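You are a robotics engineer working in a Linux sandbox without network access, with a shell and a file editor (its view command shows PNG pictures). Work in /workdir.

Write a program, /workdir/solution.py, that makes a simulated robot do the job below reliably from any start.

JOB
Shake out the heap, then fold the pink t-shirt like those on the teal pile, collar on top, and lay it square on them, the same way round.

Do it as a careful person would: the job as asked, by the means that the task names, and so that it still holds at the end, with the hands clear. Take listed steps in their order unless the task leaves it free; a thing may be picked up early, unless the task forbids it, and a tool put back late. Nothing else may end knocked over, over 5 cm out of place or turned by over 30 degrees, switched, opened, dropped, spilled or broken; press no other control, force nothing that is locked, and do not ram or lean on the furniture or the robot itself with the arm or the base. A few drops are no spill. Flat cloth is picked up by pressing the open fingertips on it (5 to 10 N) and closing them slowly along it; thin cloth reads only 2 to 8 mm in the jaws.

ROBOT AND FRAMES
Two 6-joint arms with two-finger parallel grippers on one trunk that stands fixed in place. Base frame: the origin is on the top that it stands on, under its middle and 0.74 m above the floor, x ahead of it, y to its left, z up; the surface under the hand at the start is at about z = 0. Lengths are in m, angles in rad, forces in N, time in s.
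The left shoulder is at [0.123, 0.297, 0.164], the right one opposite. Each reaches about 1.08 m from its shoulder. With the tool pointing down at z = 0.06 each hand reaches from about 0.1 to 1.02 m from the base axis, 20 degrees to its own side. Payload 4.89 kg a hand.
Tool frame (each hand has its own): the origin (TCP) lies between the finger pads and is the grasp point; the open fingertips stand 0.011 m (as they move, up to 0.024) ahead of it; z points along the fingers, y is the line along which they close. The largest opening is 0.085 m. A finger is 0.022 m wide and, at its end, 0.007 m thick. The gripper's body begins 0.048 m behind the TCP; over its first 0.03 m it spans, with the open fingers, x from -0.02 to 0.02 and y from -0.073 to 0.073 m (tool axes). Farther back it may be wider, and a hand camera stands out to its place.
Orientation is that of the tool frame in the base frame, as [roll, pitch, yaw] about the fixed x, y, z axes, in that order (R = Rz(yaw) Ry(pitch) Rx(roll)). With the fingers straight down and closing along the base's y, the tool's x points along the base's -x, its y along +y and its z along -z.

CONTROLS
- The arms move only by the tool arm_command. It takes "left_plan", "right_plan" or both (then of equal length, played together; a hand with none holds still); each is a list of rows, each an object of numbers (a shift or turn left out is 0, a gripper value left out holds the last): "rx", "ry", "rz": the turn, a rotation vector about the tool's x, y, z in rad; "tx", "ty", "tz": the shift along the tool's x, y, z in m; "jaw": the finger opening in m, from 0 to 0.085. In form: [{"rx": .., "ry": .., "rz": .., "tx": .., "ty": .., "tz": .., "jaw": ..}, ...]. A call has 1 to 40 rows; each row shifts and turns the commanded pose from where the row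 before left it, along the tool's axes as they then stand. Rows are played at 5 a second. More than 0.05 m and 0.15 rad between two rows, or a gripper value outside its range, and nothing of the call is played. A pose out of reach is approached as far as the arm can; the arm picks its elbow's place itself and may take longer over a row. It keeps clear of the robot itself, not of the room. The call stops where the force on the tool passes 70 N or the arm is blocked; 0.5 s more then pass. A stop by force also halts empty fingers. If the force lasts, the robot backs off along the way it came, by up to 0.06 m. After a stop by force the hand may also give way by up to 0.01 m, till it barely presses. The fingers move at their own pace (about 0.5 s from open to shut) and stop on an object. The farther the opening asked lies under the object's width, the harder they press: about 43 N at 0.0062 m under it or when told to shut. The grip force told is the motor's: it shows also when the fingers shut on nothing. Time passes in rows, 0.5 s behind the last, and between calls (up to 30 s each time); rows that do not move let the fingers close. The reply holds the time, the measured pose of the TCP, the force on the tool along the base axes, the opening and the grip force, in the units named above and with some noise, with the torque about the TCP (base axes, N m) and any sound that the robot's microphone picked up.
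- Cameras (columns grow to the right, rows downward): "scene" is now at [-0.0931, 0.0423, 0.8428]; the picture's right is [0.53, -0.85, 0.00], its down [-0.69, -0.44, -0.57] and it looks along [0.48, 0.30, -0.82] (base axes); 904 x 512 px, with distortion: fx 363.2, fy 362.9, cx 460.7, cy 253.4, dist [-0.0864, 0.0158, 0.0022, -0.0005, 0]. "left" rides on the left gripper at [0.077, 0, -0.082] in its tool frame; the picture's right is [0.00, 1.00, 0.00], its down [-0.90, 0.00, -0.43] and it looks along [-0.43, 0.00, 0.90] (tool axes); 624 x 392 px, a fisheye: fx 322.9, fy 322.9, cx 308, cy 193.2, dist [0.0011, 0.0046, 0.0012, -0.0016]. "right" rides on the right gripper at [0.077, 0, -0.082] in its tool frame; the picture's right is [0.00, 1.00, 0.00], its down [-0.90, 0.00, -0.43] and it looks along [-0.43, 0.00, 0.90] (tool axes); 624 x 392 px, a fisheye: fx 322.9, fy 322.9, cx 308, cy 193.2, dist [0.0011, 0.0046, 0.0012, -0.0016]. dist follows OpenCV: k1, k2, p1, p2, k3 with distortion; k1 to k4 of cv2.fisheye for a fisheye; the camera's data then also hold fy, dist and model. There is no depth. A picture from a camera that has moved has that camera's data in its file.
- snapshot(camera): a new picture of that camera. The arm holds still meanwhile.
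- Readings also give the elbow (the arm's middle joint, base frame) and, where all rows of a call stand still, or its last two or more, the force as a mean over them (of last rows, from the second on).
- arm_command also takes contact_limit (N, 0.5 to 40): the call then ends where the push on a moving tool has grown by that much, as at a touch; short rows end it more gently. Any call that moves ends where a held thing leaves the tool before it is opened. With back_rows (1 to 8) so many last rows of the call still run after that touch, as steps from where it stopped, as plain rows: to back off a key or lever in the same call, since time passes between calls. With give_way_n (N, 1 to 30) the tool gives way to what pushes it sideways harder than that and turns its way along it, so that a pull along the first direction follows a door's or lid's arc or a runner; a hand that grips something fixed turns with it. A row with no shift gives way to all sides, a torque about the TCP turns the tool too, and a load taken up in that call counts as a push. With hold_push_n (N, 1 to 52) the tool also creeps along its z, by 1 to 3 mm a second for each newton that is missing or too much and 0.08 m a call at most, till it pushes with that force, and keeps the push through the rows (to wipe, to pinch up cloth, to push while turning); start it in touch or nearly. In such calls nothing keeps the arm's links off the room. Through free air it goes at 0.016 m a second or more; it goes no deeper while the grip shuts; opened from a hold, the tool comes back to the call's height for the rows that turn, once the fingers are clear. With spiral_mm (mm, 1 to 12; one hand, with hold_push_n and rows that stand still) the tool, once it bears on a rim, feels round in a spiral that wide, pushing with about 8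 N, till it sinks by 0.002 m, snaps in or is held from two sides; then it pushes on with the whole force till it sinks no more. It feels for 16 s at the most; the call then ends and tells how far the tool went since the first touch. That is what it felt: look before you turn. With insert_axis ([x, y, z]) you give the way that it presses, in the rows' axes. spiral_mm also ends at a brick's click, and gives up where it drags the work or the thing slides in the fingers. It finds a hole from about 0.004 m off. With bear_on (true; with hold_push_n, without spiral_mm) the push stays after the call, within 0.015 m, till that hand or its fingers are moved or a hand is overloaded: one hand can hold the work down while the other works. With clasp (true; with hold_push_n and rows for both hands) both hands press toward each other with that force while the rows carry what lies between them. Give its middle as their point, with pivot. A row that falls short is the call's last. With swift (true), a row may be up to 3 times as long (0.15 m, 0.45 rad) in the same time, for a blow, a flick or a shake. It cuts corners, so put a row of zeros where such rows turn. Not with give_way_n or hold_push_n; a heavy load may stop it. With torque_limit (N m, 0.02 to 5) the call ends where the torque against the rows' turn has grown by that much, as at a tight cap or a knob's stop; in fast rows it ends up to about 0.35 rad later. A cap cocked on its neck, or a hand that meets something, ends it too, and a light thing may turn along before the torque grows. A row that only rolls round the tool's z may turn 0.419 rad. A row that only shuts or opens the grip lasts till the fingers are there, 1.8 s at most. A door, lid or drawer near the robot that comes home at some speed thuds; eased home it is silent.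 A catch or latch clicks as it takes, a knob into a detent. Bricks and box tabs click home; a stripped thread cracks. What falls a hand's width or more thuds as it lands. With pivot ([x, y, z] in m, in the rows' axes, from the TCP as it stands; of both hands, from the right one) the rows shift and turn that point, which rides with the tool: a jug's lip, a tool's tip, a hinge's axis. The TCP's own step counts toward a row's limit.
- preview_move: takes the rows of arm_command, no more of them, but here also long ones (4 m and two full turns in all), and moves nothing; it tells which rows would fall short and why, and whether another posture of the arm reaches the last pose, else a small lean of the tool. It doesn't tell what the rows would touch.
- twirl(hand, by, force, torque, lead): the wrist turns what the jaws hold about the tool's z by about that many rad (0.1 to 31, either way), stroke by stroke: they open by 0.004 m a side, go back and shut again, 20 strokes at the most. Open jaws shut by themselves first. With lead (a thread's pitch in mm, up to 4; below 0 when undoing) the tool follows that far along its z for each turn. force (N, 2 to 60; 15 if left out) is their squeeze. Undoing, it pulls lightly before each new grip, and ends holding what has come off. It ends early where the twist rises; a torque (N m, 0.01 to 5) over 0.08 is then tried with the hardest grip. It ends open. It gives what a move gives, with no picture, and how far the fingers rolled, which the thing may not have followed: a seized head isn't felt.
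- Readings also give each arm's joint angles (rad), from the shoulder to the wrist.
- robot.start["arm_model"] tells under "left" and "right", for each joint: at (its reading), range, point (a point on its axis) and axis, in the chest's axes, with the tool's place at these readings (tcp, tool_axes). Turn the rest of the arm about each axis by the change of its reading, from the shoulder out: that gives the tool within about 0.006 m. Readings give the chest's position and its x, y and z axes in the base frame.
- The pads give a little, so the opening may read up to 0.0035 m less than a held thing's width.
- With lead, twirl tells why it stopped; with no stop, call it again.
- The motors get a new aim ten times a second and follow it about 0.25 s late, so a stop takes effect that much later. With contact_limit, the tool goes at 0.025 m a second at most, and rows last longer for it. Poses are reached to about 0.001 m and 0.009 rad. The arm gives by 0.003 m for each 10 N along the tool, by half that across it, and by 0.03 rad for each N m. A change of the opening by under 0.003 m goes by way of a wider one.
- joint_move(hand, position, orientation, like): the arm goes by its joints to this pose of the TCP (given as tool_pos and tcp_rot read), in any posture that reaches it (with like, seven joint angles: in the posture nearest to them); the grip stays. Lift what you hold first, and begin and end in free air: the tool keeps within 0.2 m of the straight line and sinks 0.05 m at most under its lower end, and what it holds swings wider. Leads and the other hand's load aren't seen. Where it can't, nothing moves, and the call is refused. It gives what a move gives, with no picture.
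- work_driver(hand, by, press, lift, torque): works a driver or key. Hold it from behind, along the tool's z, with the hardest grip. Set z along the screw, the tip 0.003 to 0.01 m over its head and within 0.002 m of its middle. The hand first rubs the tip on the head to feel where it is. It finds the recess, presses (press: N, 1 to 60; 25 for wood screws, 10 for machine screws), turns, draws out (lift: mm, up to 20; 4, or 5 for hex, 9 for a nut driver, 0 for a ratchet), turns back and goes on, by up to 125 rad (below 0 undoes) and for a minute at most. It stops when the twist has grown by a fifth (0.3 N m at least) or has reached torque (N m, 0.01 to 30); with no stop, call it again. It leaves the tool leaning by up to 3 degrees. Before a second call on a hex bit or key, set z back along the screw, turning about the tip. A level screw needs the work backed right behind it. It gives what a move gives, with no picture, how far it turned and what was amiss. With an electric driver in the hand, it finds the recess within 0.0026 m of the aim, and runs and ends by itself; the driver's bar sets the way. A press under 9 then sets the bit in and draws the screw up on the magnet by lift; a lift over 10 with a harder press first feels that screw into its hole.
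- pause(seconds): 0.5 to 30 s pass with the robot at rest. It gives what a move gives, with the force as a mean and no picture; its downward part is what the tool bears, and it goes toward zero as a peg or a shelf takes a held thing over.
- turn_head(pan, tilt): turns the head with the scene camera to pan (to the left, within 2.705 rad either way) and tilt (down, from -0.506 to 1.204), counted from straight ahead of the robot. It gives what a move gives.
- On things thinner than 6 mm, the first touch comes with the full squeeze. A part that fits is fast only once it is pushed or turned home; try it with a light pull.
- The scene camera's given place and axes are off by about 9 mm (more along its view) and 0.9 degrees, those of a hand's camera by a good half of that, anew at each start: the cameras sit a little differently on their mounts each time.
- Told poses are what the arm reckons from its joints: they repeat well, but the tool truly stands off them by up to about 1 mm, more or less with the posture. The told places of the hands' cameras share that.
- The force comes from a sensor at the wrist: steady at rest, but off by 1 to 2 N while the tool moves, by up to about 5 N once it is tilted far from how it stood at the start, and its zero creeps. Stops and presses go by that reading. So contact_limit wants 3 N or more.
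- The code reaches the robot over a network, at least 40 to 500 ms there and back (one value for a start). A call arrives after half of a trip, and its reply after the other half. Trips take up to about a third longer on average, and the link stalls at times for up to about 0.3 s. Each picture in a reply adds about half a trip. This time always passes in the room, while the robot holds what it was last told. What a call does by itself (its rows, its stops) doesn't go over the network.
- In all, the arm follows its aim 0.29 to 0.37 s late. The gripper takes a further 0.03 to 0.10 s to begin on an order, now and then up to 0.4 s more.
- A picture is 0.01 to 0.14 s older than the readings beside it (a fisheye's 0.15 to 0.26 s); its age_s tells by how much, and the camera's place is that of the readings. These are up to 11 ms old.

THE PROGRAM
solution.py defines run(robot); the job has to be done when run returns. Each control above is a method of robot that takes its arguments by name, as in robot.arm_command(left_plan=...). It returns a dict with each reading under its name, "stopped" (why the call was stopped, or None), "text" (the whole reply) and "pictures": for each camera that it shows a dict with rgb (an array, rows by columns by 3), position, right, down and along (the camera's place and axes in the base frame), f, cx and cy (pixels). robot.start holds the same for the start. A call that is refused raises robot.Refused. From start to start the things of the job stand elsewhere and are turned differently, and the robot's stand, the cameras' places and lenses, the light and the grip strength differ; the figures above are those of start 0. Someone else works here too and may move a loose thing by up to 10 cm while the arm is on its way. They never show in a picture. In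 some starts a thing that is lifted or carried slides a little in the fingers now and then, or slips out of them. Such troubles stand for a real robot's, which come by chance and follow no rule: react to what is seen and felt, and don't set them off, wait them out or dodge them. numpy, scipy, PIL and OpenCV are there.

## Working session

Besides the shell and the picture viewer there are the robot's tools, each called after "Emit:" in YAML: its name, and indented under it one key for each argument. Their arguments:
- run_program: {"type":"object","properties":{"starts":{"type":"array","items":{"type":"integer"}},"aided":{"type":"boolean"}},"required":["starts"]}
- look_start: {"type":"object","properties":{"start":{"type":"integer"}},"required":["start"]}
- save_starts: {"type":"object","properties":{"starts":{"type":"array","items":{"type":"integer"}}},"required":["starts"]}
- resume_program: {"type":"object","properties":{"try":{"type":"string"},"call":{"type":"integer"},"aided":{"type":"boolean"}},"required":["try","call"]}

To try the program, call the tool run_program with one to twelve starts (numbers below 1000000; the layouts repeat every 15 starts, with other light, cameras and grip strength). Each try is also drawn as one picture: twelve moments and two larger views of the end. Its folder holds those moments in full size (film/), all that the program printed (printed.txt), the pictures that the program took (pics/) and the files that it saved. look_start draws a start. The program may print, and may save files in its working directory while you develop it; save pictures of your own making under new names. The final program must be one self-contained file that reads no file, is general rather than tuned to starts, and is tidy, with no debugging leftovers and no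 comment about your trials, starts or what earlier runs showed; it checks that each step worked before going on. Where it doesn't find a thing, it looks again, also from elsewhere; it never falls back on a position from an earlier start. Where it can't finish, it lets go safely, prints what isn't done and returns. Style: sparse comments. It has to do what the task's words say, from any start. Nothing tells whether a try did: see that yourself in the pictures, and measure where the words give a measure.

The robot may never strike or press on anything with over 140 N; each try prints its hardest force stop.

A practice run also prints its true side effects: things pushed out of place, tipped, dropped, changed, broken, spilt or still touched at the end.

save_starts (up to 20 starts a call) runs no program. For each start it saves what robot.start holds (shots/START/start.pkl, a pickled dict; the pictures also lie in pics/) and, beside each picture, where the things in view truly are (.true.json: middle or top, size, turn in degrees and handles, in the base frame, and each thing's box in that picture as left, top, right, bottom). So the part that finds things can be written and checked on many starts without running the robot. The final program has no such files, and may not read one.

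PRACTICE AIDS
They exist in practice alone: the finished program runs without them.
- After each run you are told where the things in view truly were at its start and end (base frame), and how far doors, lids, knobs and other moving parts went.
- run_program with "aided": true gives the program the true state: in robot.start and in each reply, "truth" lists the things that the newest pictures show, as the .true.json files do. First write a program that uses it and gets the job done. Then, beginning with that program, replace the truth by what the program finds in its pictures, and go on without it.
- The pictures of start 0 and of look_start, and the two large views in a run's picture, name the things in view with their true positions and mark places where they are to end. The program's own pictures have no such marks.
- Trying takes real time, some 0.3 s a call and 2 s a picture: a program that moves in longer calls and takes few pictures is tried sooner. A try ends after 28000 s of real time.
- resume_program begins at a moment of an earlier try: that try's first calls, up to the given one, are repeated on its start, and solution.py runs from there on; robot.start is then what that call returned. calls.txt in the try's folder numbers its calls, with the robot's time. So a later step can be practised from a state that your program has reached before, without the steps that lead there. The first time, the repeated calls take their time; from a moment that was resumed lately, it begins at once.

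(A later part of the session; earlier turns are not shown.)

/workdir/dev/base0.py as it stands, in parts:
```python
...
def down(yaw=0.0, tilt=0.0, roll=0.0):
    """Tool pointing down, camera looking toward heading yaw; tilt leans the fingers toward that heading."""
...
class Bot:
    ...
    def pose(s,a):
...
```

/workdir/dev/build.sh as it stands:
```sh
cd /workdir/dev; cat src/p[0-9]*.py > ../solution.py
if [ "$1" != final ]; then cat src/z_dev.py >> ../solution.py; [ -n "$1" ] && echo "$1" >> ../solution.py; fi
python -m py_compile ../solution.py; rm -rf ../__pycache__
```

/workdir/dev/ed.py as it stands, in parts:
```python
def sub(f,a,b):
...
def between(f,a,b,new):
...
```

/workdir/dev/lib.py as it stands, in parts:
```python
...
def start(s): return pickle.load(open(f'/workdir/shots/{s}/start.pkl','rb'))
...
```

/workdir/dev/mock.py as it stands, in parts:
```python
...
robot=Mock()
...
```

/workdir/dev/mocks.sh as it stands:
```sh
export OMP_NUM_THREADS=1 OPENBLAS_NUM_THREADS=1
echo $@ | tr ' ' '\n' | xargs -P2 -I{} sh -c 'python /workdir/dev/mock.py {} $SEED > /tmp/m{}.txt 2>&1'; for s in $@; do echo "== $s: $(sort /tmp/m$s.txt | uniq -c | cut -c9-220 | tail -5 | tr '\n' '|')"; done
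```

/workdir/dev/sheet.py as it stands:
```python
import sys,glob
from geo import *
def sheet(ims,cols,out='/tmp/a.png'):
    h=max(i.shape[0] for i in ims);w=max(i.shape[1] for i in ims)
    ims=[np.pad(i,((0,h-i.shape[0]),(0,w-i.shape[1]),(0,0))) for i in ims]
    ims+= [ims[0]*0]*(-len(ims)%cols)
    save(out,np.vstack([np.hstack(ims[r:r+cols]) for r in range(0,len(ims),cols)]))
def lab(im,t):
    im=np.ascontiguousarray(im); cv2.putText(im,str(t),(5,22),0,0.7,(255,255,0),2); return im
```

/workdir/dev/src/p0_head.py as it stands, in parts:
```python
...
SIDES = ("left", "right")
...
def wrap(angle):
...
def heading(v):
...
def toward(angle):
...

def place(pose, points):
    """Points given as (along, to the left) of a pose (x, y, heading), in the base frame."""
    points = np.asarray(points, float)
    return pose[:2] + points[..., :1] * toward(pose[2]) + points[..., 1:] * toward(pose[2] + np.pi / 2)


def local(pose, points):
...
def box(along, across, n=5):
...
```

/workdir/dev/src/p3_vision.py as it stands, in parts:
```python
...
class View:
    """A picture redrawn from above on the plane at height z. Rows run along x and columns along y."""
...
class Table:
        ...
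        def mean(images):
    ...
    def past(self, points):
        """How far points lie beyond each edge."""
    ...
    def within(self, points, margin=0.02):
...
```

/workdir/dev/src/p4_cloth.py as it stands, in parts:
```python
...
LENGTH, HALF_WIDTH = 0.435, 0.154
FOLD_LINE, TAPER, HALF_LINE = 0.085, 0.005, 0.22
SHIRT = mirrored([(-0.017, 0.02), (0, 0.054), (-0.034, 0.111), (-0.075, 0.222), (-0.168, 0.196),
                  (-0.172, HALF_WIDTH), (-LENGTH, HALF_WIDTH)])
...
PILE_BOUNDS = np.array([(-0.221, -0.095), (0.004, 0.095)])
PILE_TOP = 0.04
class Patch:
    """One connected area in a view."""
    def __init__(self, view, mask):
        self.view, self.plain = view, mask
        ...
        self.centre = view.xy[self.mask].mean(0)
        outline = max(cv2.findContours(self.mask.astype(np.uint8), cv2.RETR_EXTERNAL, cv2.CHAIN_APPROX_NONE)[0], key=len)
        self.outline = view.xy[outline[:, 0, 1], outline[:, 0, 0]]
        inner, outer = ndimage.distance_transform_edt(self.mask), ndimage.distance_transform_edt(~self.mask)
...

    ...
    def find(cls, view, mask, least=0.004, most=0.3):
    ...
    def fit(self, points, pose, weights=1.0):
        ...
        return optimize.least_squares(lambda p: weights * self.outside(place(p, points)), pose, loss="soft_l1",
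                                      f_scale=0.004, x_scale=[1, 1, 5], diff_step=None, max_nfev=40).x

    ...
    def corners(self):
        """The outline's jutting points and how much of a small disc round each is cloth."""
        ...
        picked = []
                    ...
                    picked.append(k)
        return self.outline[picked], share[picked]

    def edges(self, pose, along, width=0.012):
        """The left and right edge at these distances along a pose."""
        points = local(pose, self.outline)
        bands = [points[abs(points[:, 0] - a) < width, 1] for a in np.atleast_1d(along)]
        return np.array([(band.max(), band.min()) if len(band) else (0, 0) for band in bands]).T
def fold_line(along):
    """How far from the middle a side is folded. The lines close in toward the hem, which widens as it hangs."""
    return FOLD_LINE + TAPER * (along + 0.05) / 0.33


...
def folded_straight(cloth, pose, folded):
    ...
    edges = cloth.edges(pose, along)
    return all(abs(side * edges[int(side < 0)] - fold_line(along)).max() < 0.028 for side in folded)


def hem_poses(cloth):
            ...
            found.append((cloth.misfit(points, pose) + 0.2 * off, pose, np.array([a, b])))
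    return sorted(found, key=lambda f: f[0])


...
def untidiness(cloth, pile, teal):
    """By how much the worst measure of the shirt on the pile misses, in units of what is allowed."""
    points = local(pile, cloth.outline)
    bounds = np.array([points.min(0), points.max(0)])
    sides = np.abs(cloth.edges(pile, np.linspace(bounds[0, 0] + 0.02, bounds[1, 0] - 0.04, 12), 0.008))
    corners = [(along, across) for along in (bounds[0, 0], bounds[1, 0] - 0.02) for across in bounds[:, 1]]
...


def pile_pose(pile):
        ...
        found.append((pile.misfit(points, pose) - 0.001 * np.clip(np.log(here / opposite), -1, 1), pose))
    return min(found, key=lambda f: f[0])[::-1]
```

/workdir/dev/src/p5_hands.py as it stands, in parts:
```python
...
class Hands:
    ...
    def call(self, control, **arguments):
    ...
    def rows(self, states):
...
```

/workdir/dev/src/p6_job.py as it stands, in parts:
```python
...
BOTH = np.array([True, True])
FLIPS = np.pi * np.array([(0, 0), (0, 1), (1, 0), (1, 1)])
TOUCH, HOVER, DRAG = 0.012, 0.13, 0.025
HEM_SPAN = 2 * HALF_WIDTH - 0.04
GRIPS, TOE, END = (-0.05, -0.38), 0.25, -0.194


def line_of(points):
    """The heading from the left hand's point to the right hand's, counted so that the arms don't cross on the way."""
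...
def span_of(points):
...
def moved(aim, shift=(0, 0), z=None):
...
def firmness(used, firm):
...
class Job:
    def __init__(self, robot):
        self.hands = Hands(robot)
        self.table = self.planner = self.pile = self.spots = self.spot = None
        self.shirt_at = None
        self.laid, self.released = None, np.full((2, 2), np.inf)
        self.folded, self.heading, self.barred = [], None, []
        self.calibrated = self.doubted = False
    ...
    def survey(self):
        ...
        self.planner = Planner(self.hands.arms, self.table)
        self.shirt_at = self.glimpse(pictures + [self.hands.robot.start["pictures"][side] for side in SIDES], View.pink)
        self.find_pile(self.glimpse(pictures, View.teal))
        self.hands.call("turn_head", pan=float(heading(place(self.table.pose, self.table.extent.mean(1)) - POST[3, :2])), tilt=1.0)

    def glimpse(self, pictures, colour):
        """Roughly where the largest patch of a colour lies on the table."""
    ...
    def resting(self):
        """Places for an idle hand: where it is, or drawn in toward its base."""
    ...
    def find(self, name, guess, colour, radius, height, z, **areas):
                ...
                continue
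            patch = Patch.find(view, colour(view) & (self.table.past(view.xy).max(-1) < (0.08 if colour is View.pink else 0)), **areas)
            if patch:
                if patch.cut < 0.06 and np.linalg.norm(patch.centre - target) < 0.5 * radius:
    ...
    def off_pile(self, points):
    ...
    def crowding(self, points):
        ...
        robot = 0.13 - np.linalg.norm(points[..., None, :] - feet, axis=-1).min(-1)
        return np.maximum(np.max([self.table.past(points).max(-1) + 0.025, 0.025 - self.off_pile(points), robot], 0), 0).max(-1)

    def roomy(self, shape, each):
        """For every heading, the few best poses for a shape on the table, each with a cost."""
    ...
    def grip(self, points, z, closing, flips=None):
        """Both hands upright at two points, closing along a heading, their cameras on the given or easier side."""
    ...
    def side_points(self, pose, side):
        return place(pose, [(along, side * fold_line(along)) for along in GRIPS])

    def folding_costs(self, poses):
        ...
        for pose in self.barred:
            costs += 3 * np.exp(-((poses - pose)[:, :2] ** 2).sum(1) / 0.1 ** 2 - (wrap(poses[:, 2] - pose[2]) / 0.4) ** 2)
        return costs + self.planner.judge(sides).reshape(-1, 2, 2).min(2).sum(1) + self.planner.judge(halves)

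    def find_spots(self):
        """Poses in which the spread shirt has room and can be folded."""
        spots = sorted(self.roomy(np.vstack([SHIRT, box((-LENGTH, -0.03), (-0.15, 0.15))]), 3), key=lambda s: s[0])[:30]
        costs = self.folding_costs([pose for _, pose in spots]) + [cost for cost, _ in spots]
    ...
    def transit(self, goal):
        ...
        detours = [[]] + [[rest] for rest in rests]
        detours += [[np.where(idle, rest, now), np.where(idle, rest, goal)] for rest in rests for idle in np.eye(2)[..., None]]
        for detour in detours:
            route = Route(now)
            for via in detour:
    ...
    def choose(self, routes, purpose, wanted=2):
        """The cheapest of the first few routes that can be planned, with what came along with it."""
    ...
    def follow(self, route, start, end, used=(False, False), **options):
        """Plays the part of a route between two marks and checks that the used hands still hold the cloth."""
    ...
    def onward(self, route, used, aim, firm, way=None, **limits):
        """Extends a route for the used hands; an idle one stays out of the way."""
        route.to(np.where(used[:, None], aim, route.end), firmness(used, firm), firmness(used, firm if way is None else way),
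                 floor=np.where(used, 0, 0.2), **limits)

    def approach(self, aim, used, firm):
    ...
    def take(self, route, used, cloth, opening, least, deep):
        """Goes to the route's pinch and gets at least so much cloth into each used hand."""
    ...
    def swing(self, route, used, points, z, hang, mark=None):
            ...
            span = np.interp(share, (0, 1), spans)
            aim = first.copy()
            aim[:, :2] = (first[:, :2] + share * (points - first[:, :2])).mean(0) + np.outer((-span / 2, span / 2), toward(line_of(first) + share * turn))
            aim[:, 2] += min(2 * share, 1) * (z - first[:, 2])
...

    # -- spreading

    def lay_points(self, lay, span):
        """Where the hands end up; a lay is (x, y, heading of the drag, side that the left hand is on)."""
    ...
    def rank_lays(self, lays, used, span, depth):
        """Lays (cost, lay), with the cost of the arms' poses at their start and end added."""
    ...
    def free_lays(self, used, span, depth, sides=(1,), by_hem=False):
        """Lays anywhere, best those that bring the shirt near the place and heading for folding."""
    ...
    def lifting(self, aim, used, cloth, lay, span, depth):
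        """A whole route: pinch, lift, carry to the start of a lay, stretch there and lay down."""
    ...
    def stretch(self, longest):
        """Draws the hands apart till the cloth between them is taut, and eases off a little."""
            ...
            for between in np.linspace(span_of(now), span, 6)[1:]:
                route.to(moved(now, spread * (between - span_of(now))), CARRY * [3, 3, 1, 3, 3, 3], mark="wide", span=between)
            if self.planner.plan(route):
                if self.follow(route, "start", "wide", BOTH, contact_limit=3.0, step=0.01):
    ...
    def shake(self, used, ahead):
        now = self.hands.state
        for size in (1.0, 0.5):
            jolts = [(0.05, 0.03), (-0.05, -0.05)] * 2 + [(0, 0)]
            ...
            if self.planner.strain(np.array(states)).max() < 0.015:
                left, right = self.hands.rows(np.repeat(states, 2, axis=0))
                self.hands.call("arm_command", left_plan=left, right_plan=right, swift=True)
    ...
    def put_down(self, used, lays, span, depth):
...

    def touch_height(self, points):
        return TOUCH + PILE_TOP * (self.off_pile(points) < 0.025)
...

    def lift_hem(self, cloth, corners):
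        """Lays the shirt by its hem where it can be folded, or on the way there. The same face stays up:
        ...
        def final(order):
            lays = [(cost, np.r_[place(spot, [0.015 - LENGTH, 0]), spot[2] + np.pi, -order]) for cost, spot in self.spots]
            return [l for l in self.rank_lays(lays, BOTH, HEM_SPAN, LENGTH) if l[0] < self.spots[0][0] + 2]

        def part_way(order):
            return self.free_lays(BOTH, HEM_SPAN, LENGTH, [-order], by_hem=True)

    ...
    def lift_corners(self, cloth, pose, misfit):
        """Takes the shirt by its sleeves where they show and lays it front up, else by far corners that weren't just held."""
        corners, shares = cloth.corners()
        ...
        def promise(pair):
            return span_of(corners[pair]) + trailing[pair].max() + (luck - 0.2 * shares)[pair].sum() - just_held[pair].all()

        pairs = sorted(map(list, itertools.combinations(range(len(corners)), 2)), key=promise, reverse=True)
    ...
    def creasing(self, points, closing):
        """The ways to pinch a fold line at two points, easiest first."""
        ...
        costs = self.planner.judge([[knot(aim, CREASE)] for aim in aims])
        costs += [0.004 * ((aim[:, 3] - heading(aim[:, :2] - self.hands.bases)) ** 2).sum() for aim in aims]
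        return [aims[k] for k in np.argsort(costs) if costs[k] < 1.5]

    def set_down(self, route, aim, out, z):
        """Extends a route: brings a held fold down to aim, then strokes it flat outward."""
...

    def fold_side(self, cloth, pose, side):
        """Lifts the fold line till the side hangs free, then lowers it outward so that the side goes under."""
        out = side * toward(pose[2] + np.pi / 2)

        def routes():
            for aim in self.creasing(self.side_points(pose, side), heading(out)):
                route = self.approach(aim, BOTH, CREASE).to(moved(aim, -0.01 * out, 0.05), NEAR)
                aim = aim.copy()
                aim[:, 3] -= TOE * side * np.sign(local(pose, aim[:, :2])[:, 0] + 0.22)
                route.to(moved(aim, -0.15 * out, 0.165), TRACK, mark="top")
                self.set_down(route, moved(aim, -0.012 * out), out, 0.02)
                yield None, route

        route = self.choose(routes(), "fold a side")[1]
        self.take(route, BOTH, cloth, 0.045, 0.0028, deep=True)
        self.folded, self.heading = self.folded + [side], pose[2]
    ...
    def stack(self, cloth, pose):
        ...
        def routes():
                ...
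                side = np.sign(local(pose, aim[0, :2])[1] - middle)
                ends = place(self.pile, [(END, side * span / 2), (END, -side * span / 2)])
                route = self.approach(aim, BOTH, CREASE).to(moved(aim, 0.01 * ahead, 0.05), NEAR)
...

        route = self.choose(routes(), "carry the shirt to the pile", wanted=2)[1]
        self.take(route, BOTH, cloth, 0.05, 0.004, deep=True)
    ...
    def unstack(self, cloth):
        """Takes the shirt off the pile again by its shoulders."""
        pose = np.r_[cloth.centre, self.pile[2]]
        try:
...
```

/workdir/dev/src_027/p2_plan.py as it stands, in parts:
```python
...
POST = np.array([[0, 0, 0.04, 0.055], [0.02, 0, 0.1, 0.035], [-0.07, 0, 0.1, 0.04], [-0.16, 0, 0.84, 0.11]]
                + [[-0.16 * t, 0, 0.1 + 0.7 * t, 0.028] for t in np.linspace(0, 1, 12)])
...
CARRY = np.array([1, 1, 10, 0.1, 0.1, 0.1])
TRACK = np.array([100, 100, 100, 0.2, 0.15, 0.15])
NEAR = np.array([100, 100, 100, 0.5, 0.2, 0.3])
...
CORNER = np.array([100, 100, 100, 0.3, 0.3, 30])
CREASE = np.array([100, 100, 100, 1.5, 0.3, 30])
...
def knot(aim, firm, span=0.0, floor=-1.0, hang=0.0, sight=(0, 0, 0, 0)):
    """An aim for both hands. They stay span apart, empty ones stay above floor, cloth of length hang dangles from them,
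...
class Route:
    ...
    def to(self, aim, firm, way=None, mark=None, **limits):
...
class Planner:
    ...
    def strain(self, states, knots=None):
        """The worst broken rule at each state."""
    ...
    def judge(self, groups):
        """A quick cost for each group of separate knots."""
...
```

```bash
cd /workdir/dev; cp -r src src_028; cat > /tmp/e.py <<'E'
from ed import *
sub(C,'''        outline = max(cv2.findContours(self.mask.astype(np.uint8), cv2.RETR_EXTERNAL, cv2.CHAIN_APPROX_NONE)[0], key=len)
''','''        contours = cv2.findContours(self.mask.astype(np.uint8), cv2.RETR_EXTERNAL, cv2.CHAIN_APPROX_NONE)[0]
        outline = max(contours, key=len)
''')
sub(C,"x_scale=[1, 1, 5], diff_step=None, max_nfev=40","x_scale=[1, 1, 5], max_nfev=40")
sub(C,'''FOLD_LINE, TAPER, HALF_LINE = 0.085, 0.005, 0.22''','''HALF_LINE = 0.22''')
sub(C,"    return FOLD_LINE + TAPER * (along + 0.05) / 0.33","    return 0.0858 + 0.015 * along")
sub(C,"fold_line(along)).max() < 0.028","fold_line(along)).max() < 0.02")
sub(C,'''        return self.outline[picked], share[picked]
''','''        return self.outline[picked], share[picked]

    def bounds(self, pose):
        points = local(pose, self.outline)
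        return np.array([points.min(0), points.max(0)])
''')
sub(C,'''    points = local(pile, cloth.outline)
    bounds = np.array([points.min(0), points.max(0)])
''','''    bounds = cloth.bounds(pile)
''')
sub(J,'''GRIPS, TOE, END = (-0.05, -0.38), 0.25, -0.194
''','')
sub(J,"for along in GRIPS]","for along in (-0.05, -0.38)]")
sub(J,'''        self.shirt_at = None
        self.laid, self.released = None, np.full((2, 2), np.inf)
''','''        self.released, self.landing = np.full((2, 2), np.inf), np.array([-0.194, 0])
''')
sub(J,"self.table = self.planner = self.pile = self.spots = self.spot = None","self.table = self.planner = self.pile = self.spots = self.shirt_at = self.laid = None")
sub(J,'''        self.shirt_at = self.glimpse(pictures + [self.hands.robot.start["pictures"][side] for side in SIDES], View.pink)
''','''        first = [self.hands.robot.start["pictures"][side] for side in SIDES]
        self.shirt_at = self.glimpse(pictures + first, View.pink)
''')
sub(J,'''        self.hands.call("turn_head", pan=float(heading(place(self.table.pose, self.table.extent.mean(1)) - POST[3, :2])), tilt=1.0)
''','''        middle = place(self.table.pose, self.table.extent.mean(1))
        self.hands.call("turn_head", pan=float(heading(middle - POST[3, :2])), tilt=1.0)
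''')
sub(J,'''            patch = Patch.find(view, colour(view) & (self.table.past(view.xy).max(-1) < (0.08 if colour is View.pink else 0)), **areas)
''','''            on_table = self.table.past(view.xy).max(-1) < (0.08 if colour is View.pink else 0)
            patch = Patch.find(view, colour(view) & on_table, **areas)
''')
sub(J,'''        return np.maximum(np.max([self.table.past(points).max(-1) + 0.025, 0.025 - self.off_pile(points), robot], 0), 0).max(-1)
''','''        edge, pile = self.table.past(points).max(-1) + 0.025, 0.025 - self.off_pile(points)
        return np.max([edge, pile, robot], 0).max(-1, initial=0)
''')
sub(J,'''            costs += 3 * np.exp(-((poses - pose)[:, :2] ** 2).sum(1) / 0.1 ** 2 - (wrap(poses[:, 2] - pose[2]) / 0.4) ** 2)
''','''            costs += 3 * np.exp(-((wrap(poses - pose) / [0.1, 0.1, 0.4]) ** 2).sum(1))
''')
sub(J,'''        detours += [[np.where(idle, rest, now), np.where(idle, rest, goal)] for rest in rests for idle in np.eye(2)[..., None]]
''','''        detours += [[np.where(idle, rest, now), np.where(idle, rest, goal)]
                    for rest in rests for idle in np.eye(2)[..., None]]
''')
sub(J,'''        route.to(np.where(used[:, None], aim, route.end), firmness(used, firm), firmness(used, firm if way is None else way),
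                 floor=np.where(used, 0, 0.2), **limits)
''','''        route.to(np.where(used[:, None], aim, route.end), firmness(used, firm),
                 firmness(used, firm if way is None else way), floor=np.where(used, 0, 0.2), **limits)
''')
between(J,"            aim = first.copy()\n            aim[:, :2] = (first","\n    # -- spreading",'''            middle = (first[:, :2] + share * (points - first[:, :2])).mean(0)
            aim = first.copy()
            aim[:, :2] = middle + np.outer((-span / 2, span / 2), toward(line_of(first) + share * turn))
            aim[:, 2] += min(2 * share, 1) * (z - first[:, 2])
            aim[:, 3] += share * turn
            aim[:, 4:] *= 1 - share * route.given
            if share < 1:
                route.to(aim, CARRY, span=max(span, span_of(route.end)), hang=hang)
            else:
                route.to(aim, TRACK, CARRY, mark, span=span, hang=hang)
''')
sub(J,'''                route.to(moved(now, spread * (between - span_of(now))), CARRY * [3, 3, 1, 3, 3, 3], mark="wide", span=between)
''','''                aim = moved(now, spread * (between - span_of(now)))
                route.to(aim, CARRY * [3, 3, 1, 3, 3, 3], mark="wide", span=between)
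''')
between(J,"        for size in (1.0, 0.5):","                left, right = self.hands.rows(np.repeat",'''        jolts = np.array([(0.05, 0.03), (-0.05, -0.05)] * 2 + [(0, 0)])
        for size in (1.0, 0.5):
            states = [np.where(used[:, None], moved(now, a * ahead, now[:, 2] + z), now) for a, z in size * jolts]
            if self.planner.strain(np.array(states)).max() < 0.015:
''')
between(J,"    def touch_height(self","    def lift_hem(self",'''    def corner_grip(self, points, closing, flips):
        return self.grip(points, TOUCH + PILE_TOP * (self.off_pile(points) < 0.025), closing, flips)

    def twist_cost(self, aim):
        return 0.004 * ((aim[:, 3] - heading(aim[:, :2] - self.hands.bases)) ** 2).sum()

    def near_lays(self, lays, points, span):
        """Lays in order of their cost with the turn from the line through these points added."""
        turns = [line_of(self.lay_points(lay, span)) - line_of(points) for _, lay in lays]
        return by_cost((cost + 0.03 * turn ** 2, lay) for (cost, lay), turn in zip(lays, turns))

    def lift_two(self, cloth, points, span, depth, lays_for, exact=False):
        """Takes the cloth by two points, shakes it out between the hands and lays it down."""
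        points = self.table.within(points)
        picks = [(order, self.corner_grip(points[::order], heading(points[1] - points[0]), flips))
                 for order in (1, -1) for flips in FLIPS]
        costs = self.planner.judge([[knot(aim, CORNER)] for _, aim in picks])
        lays = {order: self.near_lays(lays_for(order), points[::order], span) for order in (1, -1)}
        options = by_cost((cost + more + self.twist_cost(aim) + 0.05 * rank, order, aim, lay)
                          for cost, (order, aim) in zip(costs, picks) if cost < 0.6
                          for rank, (more, lay) in enumerate(lays[order][:4]))
        routes = (((order, lay), self.lifting(aim, BOTH, cloth, lay, span, depth))
                  for _, order, aim, lay in options[:14])
        (order, lay), route = self.choose(routes, "lift the shirt with both hands")
        self.take(route, BOTH, cloth, 0.035, 0.0034 if exact else 0.0015, deep=exact)
        self.follow(route, "pinch", "top", BOTH)
        span = min(self.stretch(span + 0.04 if exact else 0.5), 0.45)
        self.shake(BOTH, toward(lay[2]))
        if exact:
            lays = [(0, lay)] + lays[order]
        else:
            lays = self.near_lays(self.free_lays(BOTH, span, depth, [lay[3]]), self.hands.state, span)
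        self.put_down(BOTH, lays, span, depth)

    def lift_one(self, cloth, point):
        """Takes the cloth by one point, shakes it out and lays it down lengthwise."""
        points, depth, options = self.table.within(np.array([point, point])), 0.48, []
        grips = [self.corner_grip(points, heading(point - cloth.centre) + np.pi / 2, flips) for flips in FLIPS[::3]]
        for used in np.eye(2, dtype=bool):
            aims = [np.where(used[:, None], grip, self.resting()[0]) for grip in grips]
            costs = self.planner.judge([[knot(aim, firmness(used, CORNER))] for aim in aims])
            if costs.min() < 0.6:
                lays = self.free_lays(used, 0, depth)[:4]
                options += [(cost + more, used, aim, lay) for cost, aim in zip(costs, aims) for more, lay in lays]
        routes = (((used, lay), self.lifting(aim, used, cloth, lay, 0, depth))
                  for _, used, aim, lay in by_cost(options))
        (used, lay), route = self.choose(routes, "lift the shirt")
        self.take(route, used, cloth, 0.035, 0.0015, deep=False)
        self.follow(route, "pinch", "top", used)
        self.shake(used, toward(lay[2]))
        self.put_down(used, [(0, lay)], 0, depth)

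''')
sub('p0_head.py',"def place(pose","def by_cost(options):\n    return sorted(options, key=lambda option: option[0])\n\n\ndef place(pose")
sub(C,"    return sorted(found, key=lambda f: f[0])","    return by_cost(found)")
sub(C,"    return min(found, key=lambda f: f[0])[::-1]","    return by_cost(found)[0][::-1]")
sub(J,"spots = sorted(self.roomy(np.vstack([SHIRT, box((-LENGTH, -0.03), (-0.15, 0.15))]), 3), key=lambda s: s[0])[:30]","spots = by_cost(self.roomy(np.vstack([SHIRT, box((-LENGTH, -0.03), (-0.15, 0.15))]), 3))[:30]")
sub(J,'''            lays = [(cost, np.r_[place(spot, [0.015 - LENGTH, 0]), spot[2] + np.pi, -order]) for cost, spot in self.spots]
            return [l for l in self.rank_lays(lays, BOTH, HEM_SPAN, LENGTH) if l[0] < self.spots[0][0] + 2]
''','''            lays = [(cost, np.r_[place(spot, [0.015 - LENGTH, 0]), spot[2] + np.pi, -order])
                    for cost, spot in self.spots]
            ranked = self.rank_lays(lays, BOTH, HEM_SPAN, LENGTH)
            return [(cost, lay) for cost, lay in ranked if cost < self.spots[0][0] + 2]
''')
sub(J,'''"""Takes the shirt by its sleeves where they show and lays it front up, else by far corners that weren't just held."""''','''"""Takes the shirt by its sleeves or else by far corners that weren't just held, and lays it front up."""''')
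sub(J,'''            return span_of(corners[pair]) + trailing[pair].max() + (luck - 0.2 * shares)[pair].sum() - just_held[pair].all()
''','''            jutting = (luck - 0.2 * shares)[pair].sum()
            return span_of(corners[pair]) + trailing[pair].max() + jutting - just_held[pair].all()
''')
sub(J,'''        costs += [0.004 * ((aim[:, 3] - heading(aim[:, :2] - self.hands.bases)) ** 2).sum() for aim in aims]
''','''        costs += [self.twist_cost(aim) for aim in aims]
''')
between(J,"    def fold_side(self","        route = self.choose(routes(), \"fold a side\")",'''    def fold_side(self, cloth, pose, side):
        """Lifts the fold line till the side hangs free, then lowers it outward so that the side goes under.
        The hands toe in, which tucks the two ends under further."""
        out = side * toward(pose[2] + np.pi / 2)

        def routes():
            for aim in self.creasing(self.side_points(pose, side), heading(out)):
                route = self.approach(aim, BOTH, CREASE).to(moved(aim, -0.01 * out, 0.05), NEAR)
                toed = aim.copy()
                toed[:, 3] -= 0.25 * side * np.sign(local(pose, aim[:, :2])[:, 0] + HALF_LINE)
                route.to(moved(toed, -0.15 * out, 0.165), TRACK, mark="top")
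                self.set_down(route, moved(toed, -0.012 * out), out, 0.02)
                yield None, route

''')
sub(J,"ends = place(self.pile, [(END, side * span / 2), (END, -side * span / 2)])","ends = place(self.pile, self.landing + [(0, side * span / 2), (0, -side * span / 2)])")
sub(J,'''"carry the shirt to the pile", wanted=2)''','''"carry the shirt to the pile")''')
sub(J,'''        """Takes the shirt off the pile again by its shoulders."""
''','''        """Takes the shirt off the pile again by its shoulders. The next stacking is to make up for its offset."""
        error = cloth.bounds(self.pile) - PILE_BOUNDS
        if abs(error).max() < 0.03:
            self.landing = LANDING - np.clip(LANDING - self.landing + 0.6 * error.mean(0), -0.012, 0.012)
''')
sub(J,"np.array([-0.194, 0])\n","LANDING\n")
sub(J,"HEM_SPAN = 2 * HALF_WIDTH - 0.04\n","HEM_SPAN = 2 * HALF_WIDTH - 0.04\nLANDING = np.array([-0.194, 0])  # where the hands set the fold down, in the pile's frame\n")
E
python - < /tmp/e.py; cat src/p[0-9]*.py | awk 'length>120{print length": "$0}'; grep -n "touch_height\|\.spot\b" src/*.py *.py | head; sh build.sh "STEPS = 25"; FACE=0 STEPS=12 sh mocks.sh 0 1 2 3 4 5 6 7 8 9 10 11 12 13 14
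```

```text
== 0: 0 cpu 17 lifts 0|The shirt lies folded on the pile.|
== 1: 1 cpu 17 lifts 0|The shirt lies folded on the pile.|
== 2: 2 cpu 20 lifts 0|The shirt lies folded on the pile.|
== 3: 3 cpu 20 lifts 0|The shirt lies folded on the pile.|
== 4: 4 cpu 24 lifts 0|The shirt lies folded on the pile.|
== 5: 5 cpu 20 lifts 0|The shirt lies folded on the pile.|
== 6: 6 cpu 18 lifts 0|The shirt lies folded on the pile.|
== 7: 7 cpu 16 lifts 0|The shirt lies folded on the pile.|
== 8: 8 cpu 20 lifts 0|The shirt lies folded on the pile.|
== 9: 9 cpu 16 lifts 0|The shirt lies folded on the pile.|
== 10: 10 cpu 19 lifts 0|The shirt lies folded on the pile.|
== 11: 11 cpu 17 lifts 0|The shirt lies folded on the pile.|
== 12: 12 cpu 18 lifts 0|The shirt lies folded on the pile.|
== 13: 13 cpu 17 lifts 0|The shirt lies folded on the pile.|
== 14: 14 cpu 21 lifts 0|The shirt lies folded on the pile.|
```

```bash
cd /workdir/dev; sh build.sh "STEPS = 28"; cp -r src src_029
```

```text
(no output)
```

Emit:
run_program:
  starts: [106,107,108,110,111,112,113,114,115,116,118,119]
  aided: true

```text
start 106: the program ran to its end; ended at 1287 s after 581 calls; force stops 0; side effects: none; picture: runs/029_start106/film.png
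truly, at the start (base frame, m): pink t-shirt middle [0.323, 0.31, 0.032], its own corners (two of the hem, then the upper outer ends) [[0.238, 0.319, 0.002], [0.317, 0.316, 0.001], [0.342, 0.201, 0.001], [0.29, 0.397, 0.001]], the middle of its top edge [0.402, 0.258, 0.002], 21% lying open; stick pin leaflet middle [0.574, 0.815, 0.353], turned -90.0 degrees
truly, at the end (base frame, m): pink t-shirt middle [0.413, 0.115, 0.009], its own corners (two of the hem, then the upper outer ends) [[0.186, 0.129, 0.002], [0.194, 0.112, 0.002], [0.529, 0.113, 0.015], [0.508, 0.076, 0.001]], the middle of its top edge [0.605, 0.106, 0.002], 47% lying open; folded teal t-shirt middle [0.104, -0.209, 0.031], turned -110.0 degrees; folded teal t-shirt middle [0.113, -0.205, 0.01], turned -112.0 degrees
Not done: the shirt doesn't lie neatly folded on the pile

start 107: the program ran to its end; ended at 258 s after 126 calls; force stops 0; side effects: none; picture: runs/029_start107/film.png
truly, at the start (base frame, m): pink t-shirt middle [0.298, 0.306, 0.032], its own corners (two of the hem, then the upper outer ends) [[0.212, 0.295, 0.002], [0.29, 0.311, 0.001], [0.342, 0.205, 0.001], [0.244, 0.383, 0.001]], the middle of its top edge [0.387, 0.275, 0.002], 20% lying open; stick pin leaflet middle [0.524, 0.765, 0.353], turned -90.0 degrees
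truly, at the end (base frame, m): pink t-shirt middle [0.053, -0.19, 0.056], its own corners (two of the hem, then the upper outer ends) [[0.148, -0.159, 0.045], [0.124, -0.241, 0.044], [0.108, -0.153, 0.057], [0.093, -0.203, 0.051]], the middle of its top edge [0.163, -0.186, 0.043], 28% lying open; folded teal t-shirt middle [0.062, -0.189, 0.031], turned -87.0 degrees; folded teal t-shirt middle [0.072, -0.183, 0.01], turned -90.0 degrees
The shirt lies folded on the pile.

start 108: the program ran to its end; ended at 261 s after 135 calls; force stops 0; side effects: none; picture: runs/029_start108/film.png
truly, at the start (base frame, m): pink t-shirt middle [0.377, 0.464, 0.032], its own corners (two of the hem, then the upper outer ends) [[0.291, 0.455, 0.002], [0.37, 0.468, 0.002], [0.418, 0.361, 0.001], [0.326, 0.541, 0.001]], the middle of its top edge [0.465, 0.429, 0.002], 20% lying open; stick pin leaflet middle [0.574, 0.865, 0.353], turned -90.0 degrees
truly, at the end (base frame, m): pink t-shirt middle [0.152, -0.186, 0.056], its own corners (two of the hem, then the upper outer ends) [[0.235, -0.17, 0.065], [0.233, -0.245, 0.047], [0.195, -0.146, 0.06], [0.177, -0.215, 0.058]], the middle of its top edge [0.255, -0.208, 0.044], 27% lying open; folded teal t-shirt middle [0.162, -0.194, 0.031], turned -100.0 degrees; folded teal t-shirt middle [0.172, -0.197, 0.01], turned -103.0 degrees
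The shirt lies folded on the pile.

start 110: the program ran to its end; ended at 1108 s after 534 calls; force stops 0; side effects: none; picture: runs/029_start110/film.png
truly, at the start (base frame, m): pink t-shirt middle [0.279, 0.415, 0.032], its own corners (two of the hem, then the upper outer ends) [[0.193, 0.41, 0.002], [0.271, 0.42, 0.001], [0.316, 0.311, 0.001], [0.23, 0.495, 0.001]], the middle of its top edge [0.365, 0.378, 0.002], 21% lying open; stick pin leaflet middle [0.474, 0.815, 0.353], turned -90.0 degrees
truly, at the end (base frame, m): pink t-shirt middle [-0.022, -0.18, 0.056], its own corners (two of the hem, then the upper outer ends) [[0.086, -0.139, 0.044], [0.084, -0.219, 0.046], [0.018, -0.128, 0.06], [0.031, -0.227, 0.06]], the middle of its top edge [0.08, -0.178, 0.043], 25% lying open; folded teal t-shirt middle [-0.028, -0.183, 0.031], turned -88.0 degrees; folded teal t-shirt middle [-0.018, -0.179, 0.01], turned -91.0 degrees
The shirt lies folded on the pile.

start 111: the program ran to its end; ended at 240 s after 152 calls; force stops 0; side effects: none; picture: runs/029_start111/film.png
truly, at the start (base frame, m): pink t-shirt middle [0.398, 0.4, 0.032], its own corners (two of the hem, then the upper outer ends) [[0.322, 0.358, 0.002], [0.389, 0.401, 0.002], [0.476, 0.323, 0.001], [0.319, 0.451, 0.001]], the middle of its top edge [0.491, 0.404, 0.002], 20% lying open; stick pin leaflet middle [0.574, 0.815, 0.353], turned -90.0 degrees
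truly, at the end (base frame, m): pink t-shirt middle [0.146, -0.208, 0.058], its own corners (two of the hem, then the upper outer ends) [[0.235, -0.18, 0.058], [0.229, -0.24, 0.052], [0.179, -0.169, 0.065], [0.183, -0.242, 0.054]], the middle of its top edge [0.253, -0.197, 0.044], 26% lying open; folded teal t-shirt middle [0.159, -0.209, 0.031], turned -86.0 degrees; folded teal t-shirt middle [0.171, -0.203, 0.01], turned -89.0 degrees
The shirt lies folded on the pile.

start 112: the program ran to its end; ended at 1052 s after 518 calls; force stops 0; side effects: none; picture: runs/029_start112/film.png
truly, at the start (base frame, m): pink t-shirt middle [0.505, -0.511, 0.032], its own corners (two of the hem, then the upper outer ends) [[0.572, -0.456, 0.002], [0.514, -0.51, 0.002], [0.415, -0.447, 0.001], [0.59, -0.548, 0.001]], the middle of its top edge [0.413, -0.529, 0.002], 21% lying open; folded teal t-shirt middle [0.337, -0.007, 0.031], turned 131.0 degrees; folded teal t-shirt middle [0.329, -0.013, 0.01], turned 128.0 degrees
truly, at the end (base frame, m): pink t-shirt middle [0.344, -0.003, 0.057], its own corners (two of the hem, then the upper outer ends) [[0.293, -0.083, 0.06], [0.242, -0.016, 0.053], [0.311, -0.051, 0.055], [0.296, -0.003, 0.055]], the middle of its top edge [0.267, -0.078, 0.046], 27% lying open; folded teal t-shirt middle [0.337, -0.007, 0.031], turned 131.0 degrees; folded teal t-shirt middle [0.329, -0.013, 0.01], turned 128.0 degrees
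Trying again: the cloth slipped out of the fingers
The shirt lies folded on the pile.

start 113: the program ran to its end; ended at 247 s after 132 calls; force stops 0; side effects: none; picture: runs/029_start113/film.png
truly, at the start (base frame, m): pink t-shirt middle [0.309, 0.282, 0.032], its own corners (two of the hem, then the upper outer ends) [[0.223, 0.278, 0.002], [0.302, 0.287, 0.001], [0.344, 0.178, 0.001], [0.262, 0.363, 0.001]], the middle of its top edge [0.394, 0.243, 0.002], 21% lying open; stick pin leaflet middle [0.524, 0.765, 0.353], turned -90.0 degrees; charm display leaflet middle [0.524, 0.765, 0.053], turned -90.0 degrees
truly, at the end (base frame, m): pink t-shirt middle [0.015, -0.187, 0.058], its own corners (two of the hem, then the upper outer ends) [[0.096, -0.145, 0.071], [0.091, -0.228, 0.05], [0.06, -0.156, 0.075], [0.057, -0.215, 0.049]], the middle of its top edge [0.126, -0.182, 0.043], 26% lying open; folded teal t-shirt middle [0.022, -0.189, 0.031], turned -89.0 degrees; folded teal t-shirt middle [0.032, -0.185, 0.01], turned -91.0 degrees
The shirt lies folded on the pile.

start 114: the program ran to its end; ended at 856 s after 383 calls; force stops 0; side effects: none; picture: runs/029_start114/film.png
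truly, at the start (base frame, m): pink t-shirt middle [0.351, 0.427, 0.032], its own corners (two of the hem, then the upper outer ends) [[0.266, 0.442, 0.002], [0.345, 0.433, 0.002], [0.362, 0.317, 0.001], [0.323, 0.516, 0.001]], the middle of its top edge [0.426, 0.37, 0.002], 21% lying open; stick pin leaflet middle [0.524, 0.865, 0.353], turned -90.0 degrees
truly, at the end (base frame, m): pink t-shirt middle [0.089, -0.207, 0.056], its own corners (two of the hem, then the upper outer ends) [[0.177, -0.171, 0.054], [0.172, -0.24, 0.051], [0.142, -0.169, 0.055], [0.13, -0.248, 0.053]], the middle of its top edge [0.195, -0.18, 0.043], 27% lying open; folded teal t-shirt middle [0.096, -0.197, 0.031], turned -81.0 degrees; folded teal t-shirt middle [0.108, -0.185, 0.01], turned -83.0 degrees
The shirt lies folded on the pile.

start 115: the program ran to its end; ended at 1241 s after 557 calls; force stops 0; side effects: none; picture: runs/029_start115/film.png
truly, at the start (base frame, m): pink t-shirt middle [0.312, 0.381, 0.032], its own corners (two of the hem, then the upper outer ends) [[0.226, 0.382, 0.002], [0.305, 0.387, 0.001], [0.341, 0.275, 0.001], [0.27, 0.465, 0.001]], the middle of its top edge [0.395, 0.337, 0.002], 20% lying open; stick pin leaflet middle [0.523, 0.765, 0.353], turned -90.0 degrees; charm display leaflet middle [0.523, 0.765, 0.053], turned -90.0 degrees
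truly, at the end (base frame, m): pink t-shirt middle [0.038, -0.166, 0.055], its own corners (two of the hem, then the upper outer ends) [[0.12, -0.174, 0.061], [0.117, -0.224, 0.05], [0.108, -0.164, 0.062], [0.076, -0.2, 0.054]], the middle of its top edge [0.14, -0.185, 0.043], 28% lying open; folded teal t-shirt middle [0.037, -0.174, 0.031], turned -102.0 degrees; folded teal t-shirt middle [0.046, -0.176, 0.01], turned -104.0 degrees
The shirt lies folded on the pile.

start 116: the program ran to its end; ended at 255 s after 127 calls; force stops 0; side effects: none; picture: runs/029_start116/film.png
truly, at the start (base frame, m): pink t-shirt middle [0.587, -0.486, 0.032], its own corners (two of the hem, then the upper outer ends) [[0.661, -0.441, 0.002], [0.596, -0.486, 0.002], [0.506, -0.41, 0.001], [0.667, -0.534, 0.001]], the middle of its top edge [0.493, -0.492, 0.002], 21% lying open; folded teal t-shirt middle [0.263, 0.037, 0.031], turned 105.0 degrees; folded teal t-shirt middle [0.259, 0.029, 0.01], turned 102.0 degrees; stick pin leaflet middle [0.666, -0.982, 0.353], turned 135.0 degrees
truly, at the end (base frame, m): pink t-shirt middle [0.268, 0.035, 0.057], its own corners (two of the hem, then the upper outer ends) [[0.204, -0.01, 0.066], [0.183, 0.088, 0.057], [0.215, 0.007, 0.057], [0.225, 0.047, 0.046]], the middle of its top edge [0.159, 0.004, 0.043], 28% lying open; folded teal t-shirt middle [0.263, 0.037, 0.031], turned 105.0 degrees; folded teal t-shirt middle [0.259, 0.029, 0.01], turned 102.0 degrees
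The shirt lies folded on the pile.

start 118: the program ran to its end; ended at 256 s after 127 calls; force stops 0; side effects: none; picture: runs/029_start118/film.png
truly, at the start (base frame, m): pink t-shirt middle [0.291, 0.413, 0.032], its own corners (two of the hem, then the upper outer ends) [[0.205, 0.41, 0.002], [0.284, 0.418, 0.002], [0.326, 0.309, 0.001], [0.244, 0.494, 0.001]], the middle of its top edge [0.376, 0.374, 0.002], 21% lying open; stick pin leaflet middle [0.574, 0.815, 0.353], turned -90.0 degrees; charm display leaflet middle [0.574, 0.815, 0.053], turned -90.0 degrees
truly, at the end (base frame, m): pink t-shirt middle [0.092, -0.176, 0.056], its own corners (two of the hem, then the upper outer ends) [[0.197, -0.16, 0.047], [0.163, -0.247, 0.047], [0.147, -0.149, 0.058], [0.129, -0.219, 0.049]], the middle of its top edge [0.199, -0.203, 0.043], 27% lying open; folded teal t-shirt middle [0.095, -0.181, 0.031], turned -103.0 degrees; folded teal t-shirt middle [0.105, -0.181, 0.01], turned -106.0 degrees
The shirt lies folded on the pile.

start 119: the program ran to its end; ended at 234 s after 128 calls; force stops 0; side effects: none; picture: runs/029_start119/film.png
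truly, at the start (base frame, m): pink t-shirt middle [0.519, -0.528, 0.032], its own corners (two of the hem, then the upper outer ends) [[0.583, -0.471, 0.002], [0.527, -0.527, 0.002], [0.426, -0.468, 0.001], [0.606, -0.562, 0.001]], the middle of its top edge [0.427, -0.551, 0.002], 21% lying open; folded teal t-shirt middle [0.267, 0.057, 0.031], turned 121.0 degrees; folded teal t-shirt middle [0.259, 0.051, 0.01], turned 119.0 degrees
truly, at the end (base frame, m): pink t-shirt middle [0.276, 0.056, 0.057], its own corners (two of the hem, then the upper outer ends) [[0.22, -0.022, 0.053], [0.156, 0.063, 0.046], [0.233, 0.007, 0.055], [0.24, 0.052, 0.051]], the middle of its top edge [0.186, 0.001, 0.044], 27% lying open; folded teal t-shirt middle [0.267, 0.057, 0.031], turned 121.0 degrees; folded teal t-shirt middle [0.259, 0.051, 0.01], turned 119.0 degrees
The shirt lies folded on the pile.
```

```bash
cd /workdir/dev; python sm.py 029 2>&1 | sed -E 's/\([0-9.,]+\) //g'; python ev.py 029 2>&1 | cut -c1-220; python zoom.py 380 4 029_start107:-1 029_start108:-1 029_start110:-1 029_start111:-1 029_start112:-1 029_start113:-1 029_start114:-1 029_start115:-1 029_start116:-1 029_start118:-1 029_start119:-1
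```

```text
029_106: #1 #2 m12.2 CORNERS s0.41 #3 #4 m2.7 HEM s0.27 #5 m0.6 SIDE #6 m0.8 SIDE #7 m0.5 #8 STACK #9 U0.81 UNSTACK s0.11 #10 m4.5 CORNERS s0.47 #11 m2.9 CORNERS s0.50 #12 m3.1 CORNERS s0.47 #13 m2.8 HEM s0.27 #14 m0.5 SIDE #15 m0.6 SIDE #16 m0.6 #17 STACK #18 U0.86 UNSTACK s0.11 #19 m4.6 CORNERS s0.44 #20 m4.8 CORNERS s0.48 #21 m2.8 CORNERS s0.47 #22 m3.0 HEM s0.26 #23 m0.6 SIDE #24 m0.7 SIDE #25 m0.4 #26 STACK #27 U0.91 UNSTACK s0.12 #28 m3.9 CORNERS s0.46 #29 m3.2 CORNERS s0.50 #30 m2.8 CORNERS s0.47 #31 m3.0 HEM s0.27 #32 m0.6 SIDE #33 m0.6 SIDE (4.5,4.5)
029_107: #1 #2 m12.2 CORNERS s0.40 #3 #4 m2.7 HEM s0.28 #5 m0.6 SIDE #6 m0.6 SIDE #7 m0.3 #8 STACK #9 U0.67
029_108: #1 #2 m11.8 CORNERS s0.41 #3 #4 m2.6 HEM s0.27 #5 m0.9 SIDE #6 m0.6 SIDE #7 m0.3 #8 STACK #9 U0.46
029_110: #1 #2 m12.6 CORNERS s0.42 #3 #4 m2.7 HEM s0.26 #5 m0.5 SIDE #6 m0.7 SIDE #7 m0.4 #8 STACK #9 U0.78 UNSTACK s0.11 #10 m4.3 CORNERS noway noway noway noway ONE #11 m8.4 CORNERS s0.42 #12 m4.9 HEM s0.31 #13 m2.9 CORNERS s0.50 #14 m3.2 CORNERS s0.42 #15 m3.1 CORNERS s0.48 #16 m3.9 CORNERS s0.45 #17 m3.0 HEM s0.27 #18 m0.5 SIDE #19 m0.6 SIDE #20 m0.4 #21 STACK #22 U0.82 UNSTACK s0.11 #23 m3.8 CORNERS noway noway s0.46 #24 m3.6 CORNERS s0.38 #25 m1.2 HEM s0.26 #26 m0.7 CORNERS s0.41 #27 m2.8 HEM s0.26 #28 m0.4 SIDE #29 m0.3 SIDE #30 m0.5 #31 STACK #32 U0.74
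029_111: #1 #2 m11.7 CORNERS s0.44 #3 #4 m2.7 HEM s0.27 #5 m0.8 SIDE #6 m0.3 SIDE #7 m0.5 #8 STACK #9 U0.72
029_112: #1 #2 m12.2 CORNERS s0.39 #3 #4 m2.7 HEM s0.27 #5 m0.5 SIDE #6 m0.5 SIDE #7 m0.4 #8 STACK #9 U0.95 UNSTACK s0.11 #10 m7.0 CORNERS s0.39 #11 m2.3 CORNERS s0.50 #12 m3.0 CORNERS s0.45 #13 m3.1 HEM s0.27 #14 m0.4 CORNERS s0.38 #15 m3.4 HEM s0.26 #16 m0.6 SIDE #17 m0.7 SIDE #18 m0.4 #19 STACK #20 U1.47 UNSTACK !ped out of the fingers! RECOVER #21 m8.4 CORNERS s0.43 #22 m2.9 CORNERS s0.47 #23 m2.9 CORNERS s0.42 #24 m2.8 HEM s0.27 #25 m0.5 SIDE #26 m0.5 SIDE #27 m0.4 #28 STACK #29 U0.74
029_113: #1 #2 m11.9 CORNERS s0.41 #3 #4 m2.9 HEM s0.27 #5 m0.5 SIDE #6 m0.6 SIDE #7 m0.3 #8 STACK #9 U0.44
029_114: #1 #2 m11.9 CORNERS s0.41 #3 #4 m2.8 HEM s0.26 #5 m0.6 SIDE #6 m0.6 SIDE #7 m0.4 #8 STACK #9 U0.86 UNSTACK s0.11 #10 m4.5 CORNERS s0.44 #11 m2.2 CORNERS s0.41 #12 m2.5 CORNERS s0.50 #13 m2.9 CORNERS s0.46 #14 m2.7 HEM s0.27 #15 m0.5 CORNERS s0.36 #16 m3.0 HEM s0.27 #17 m0.6 SIDE #18 m0.6 SIDE #19 m0.4 #20 STACK #21 U0.68
029_115: #1 #2 m12.1 CORNERS s0.47 #3 #4 m2.9 HEM s0.27 #5 m0.5 SIDE #6 m0.7 SIDE #7 m0.4 #8 STACK #9 U0.86 UNSTACK s0.11 #10 m3.8 CORNERS s0.44 #11 m3.0 CORNERS s0.40 #12 m1.4 CORNERS s0.27 #13 m2.7 HEM s0.23 #14 m2.7 CORNERS s0.41 #15 m2.8 CORNERS s0.41 #16 m1.3 CORNERS s0.31 #17 m3.2 HEM s0.26 #18 m0.7 SIDE #19 m0.5 SIDE #20 m0.4 #21 STACK #22 U0.88 UNSTACK s0.10 #23 m5.7 CORNERS s0.42 #24 m3.0 HEM s0.31 #25 m2.9 CORNERS s0.45 #26 m2.8 CORNERS s0.46 #27 m3.1 HEM s0.26 #28 m0.5 SIDE #29 m0.5 SIDE #30 m0.4 #31 STACK #32 U0.69
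029_116: #1 #2 m12.1 CORNERS s0.42 #3 #4 m2.8 HEM s0.26 #5 m0.6 SIDE #6 m0.4 SIDE #7 m0.3 #8 STACK #9 U0.70
029_118: #1 #2 m12.2 CORNERS s0.42 #3 #4 m2.8 HEM s0.26 #5 m0.6 SIDE #6 m0.6 SIDE #7 m0.4 #8 STACK #9 U0.50
029_119: #1 #2 m11.9 CORNERS s0.41 #3 #4 m2.7 HEM s0.27 #5 m0.5 SIDE #6 m0.7 SIDE #7 m0.4 #8 STACK #9 U0.65
029_start106 not on pile
029/107 W  194  171 y    7   -1 xback  -98 -105 neck  101   -2 hemx   87   59 top 80 | seen x -114  110 y -102  102 | pile err    0    1   -0
029/108 W  185  171 y    7    6 xback -108 -102 neck   94    2 hemx   68   79 top 79 | seen x -117  107 y  -92  105 | pile err   -0   -0   -1
029/110 W  176  156 y    8    2 xback  -85  -94 neck  108    1 hemx  115  111 top 85 | seen x -102  116 y  -91   97 | pile err    1   -1   -0
029/111 W  166  171 y   19   -7 xback  -98 -110 neck   95    5 hemx   78   68 top 83 | seen x -121  110 y  -92  105 | pile err    0    2   -0
029/112 W  188  149 y   -0   -1 xback -106 -107 neck   99    8 hemx   83   78 top 80 | seen x -114  115 y -105   96 | pile err    1   -5   -0
029/113 W  158  165 y    6    2 xback  -94 -106 neck  104    5 hemx   75   68 top 84 | seen x -115  118 y  -90  103 | pile err    1    2    1
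029/114 W  193  167 y  -10   -4 xback -100 -107 neck  100    1 hemx   84   68 top 84 | seen x -115  114 y -107   93 | pile err    2    2    1
029/115 W  193  164 y    4    8 xback  -98  -99 neck  103   11 hemx   81   89 top 75 | seen x -110  116 y  -99  106 | pile err    2   -1    0
029/116 W  187  164 y    9    2 xback -102 -101 neck  109    5 hemx   69   64 top 82 | seen x -110  115 y -100  104 | pile err   -0    1   -0
029/118 W  185  167 y    5    4 xback -104 -102 neck  106    2 hemx   95   81 top 77 | seen x -110  117 y  -93  106 | pile err    0    1    0
029/119 W  180  166 y    5   -4 xback -108 -118 neck   88    8 hemx   70   84 top 80 | seen x -125   98 y  -96  109 | pile err  -10   -1    3
```

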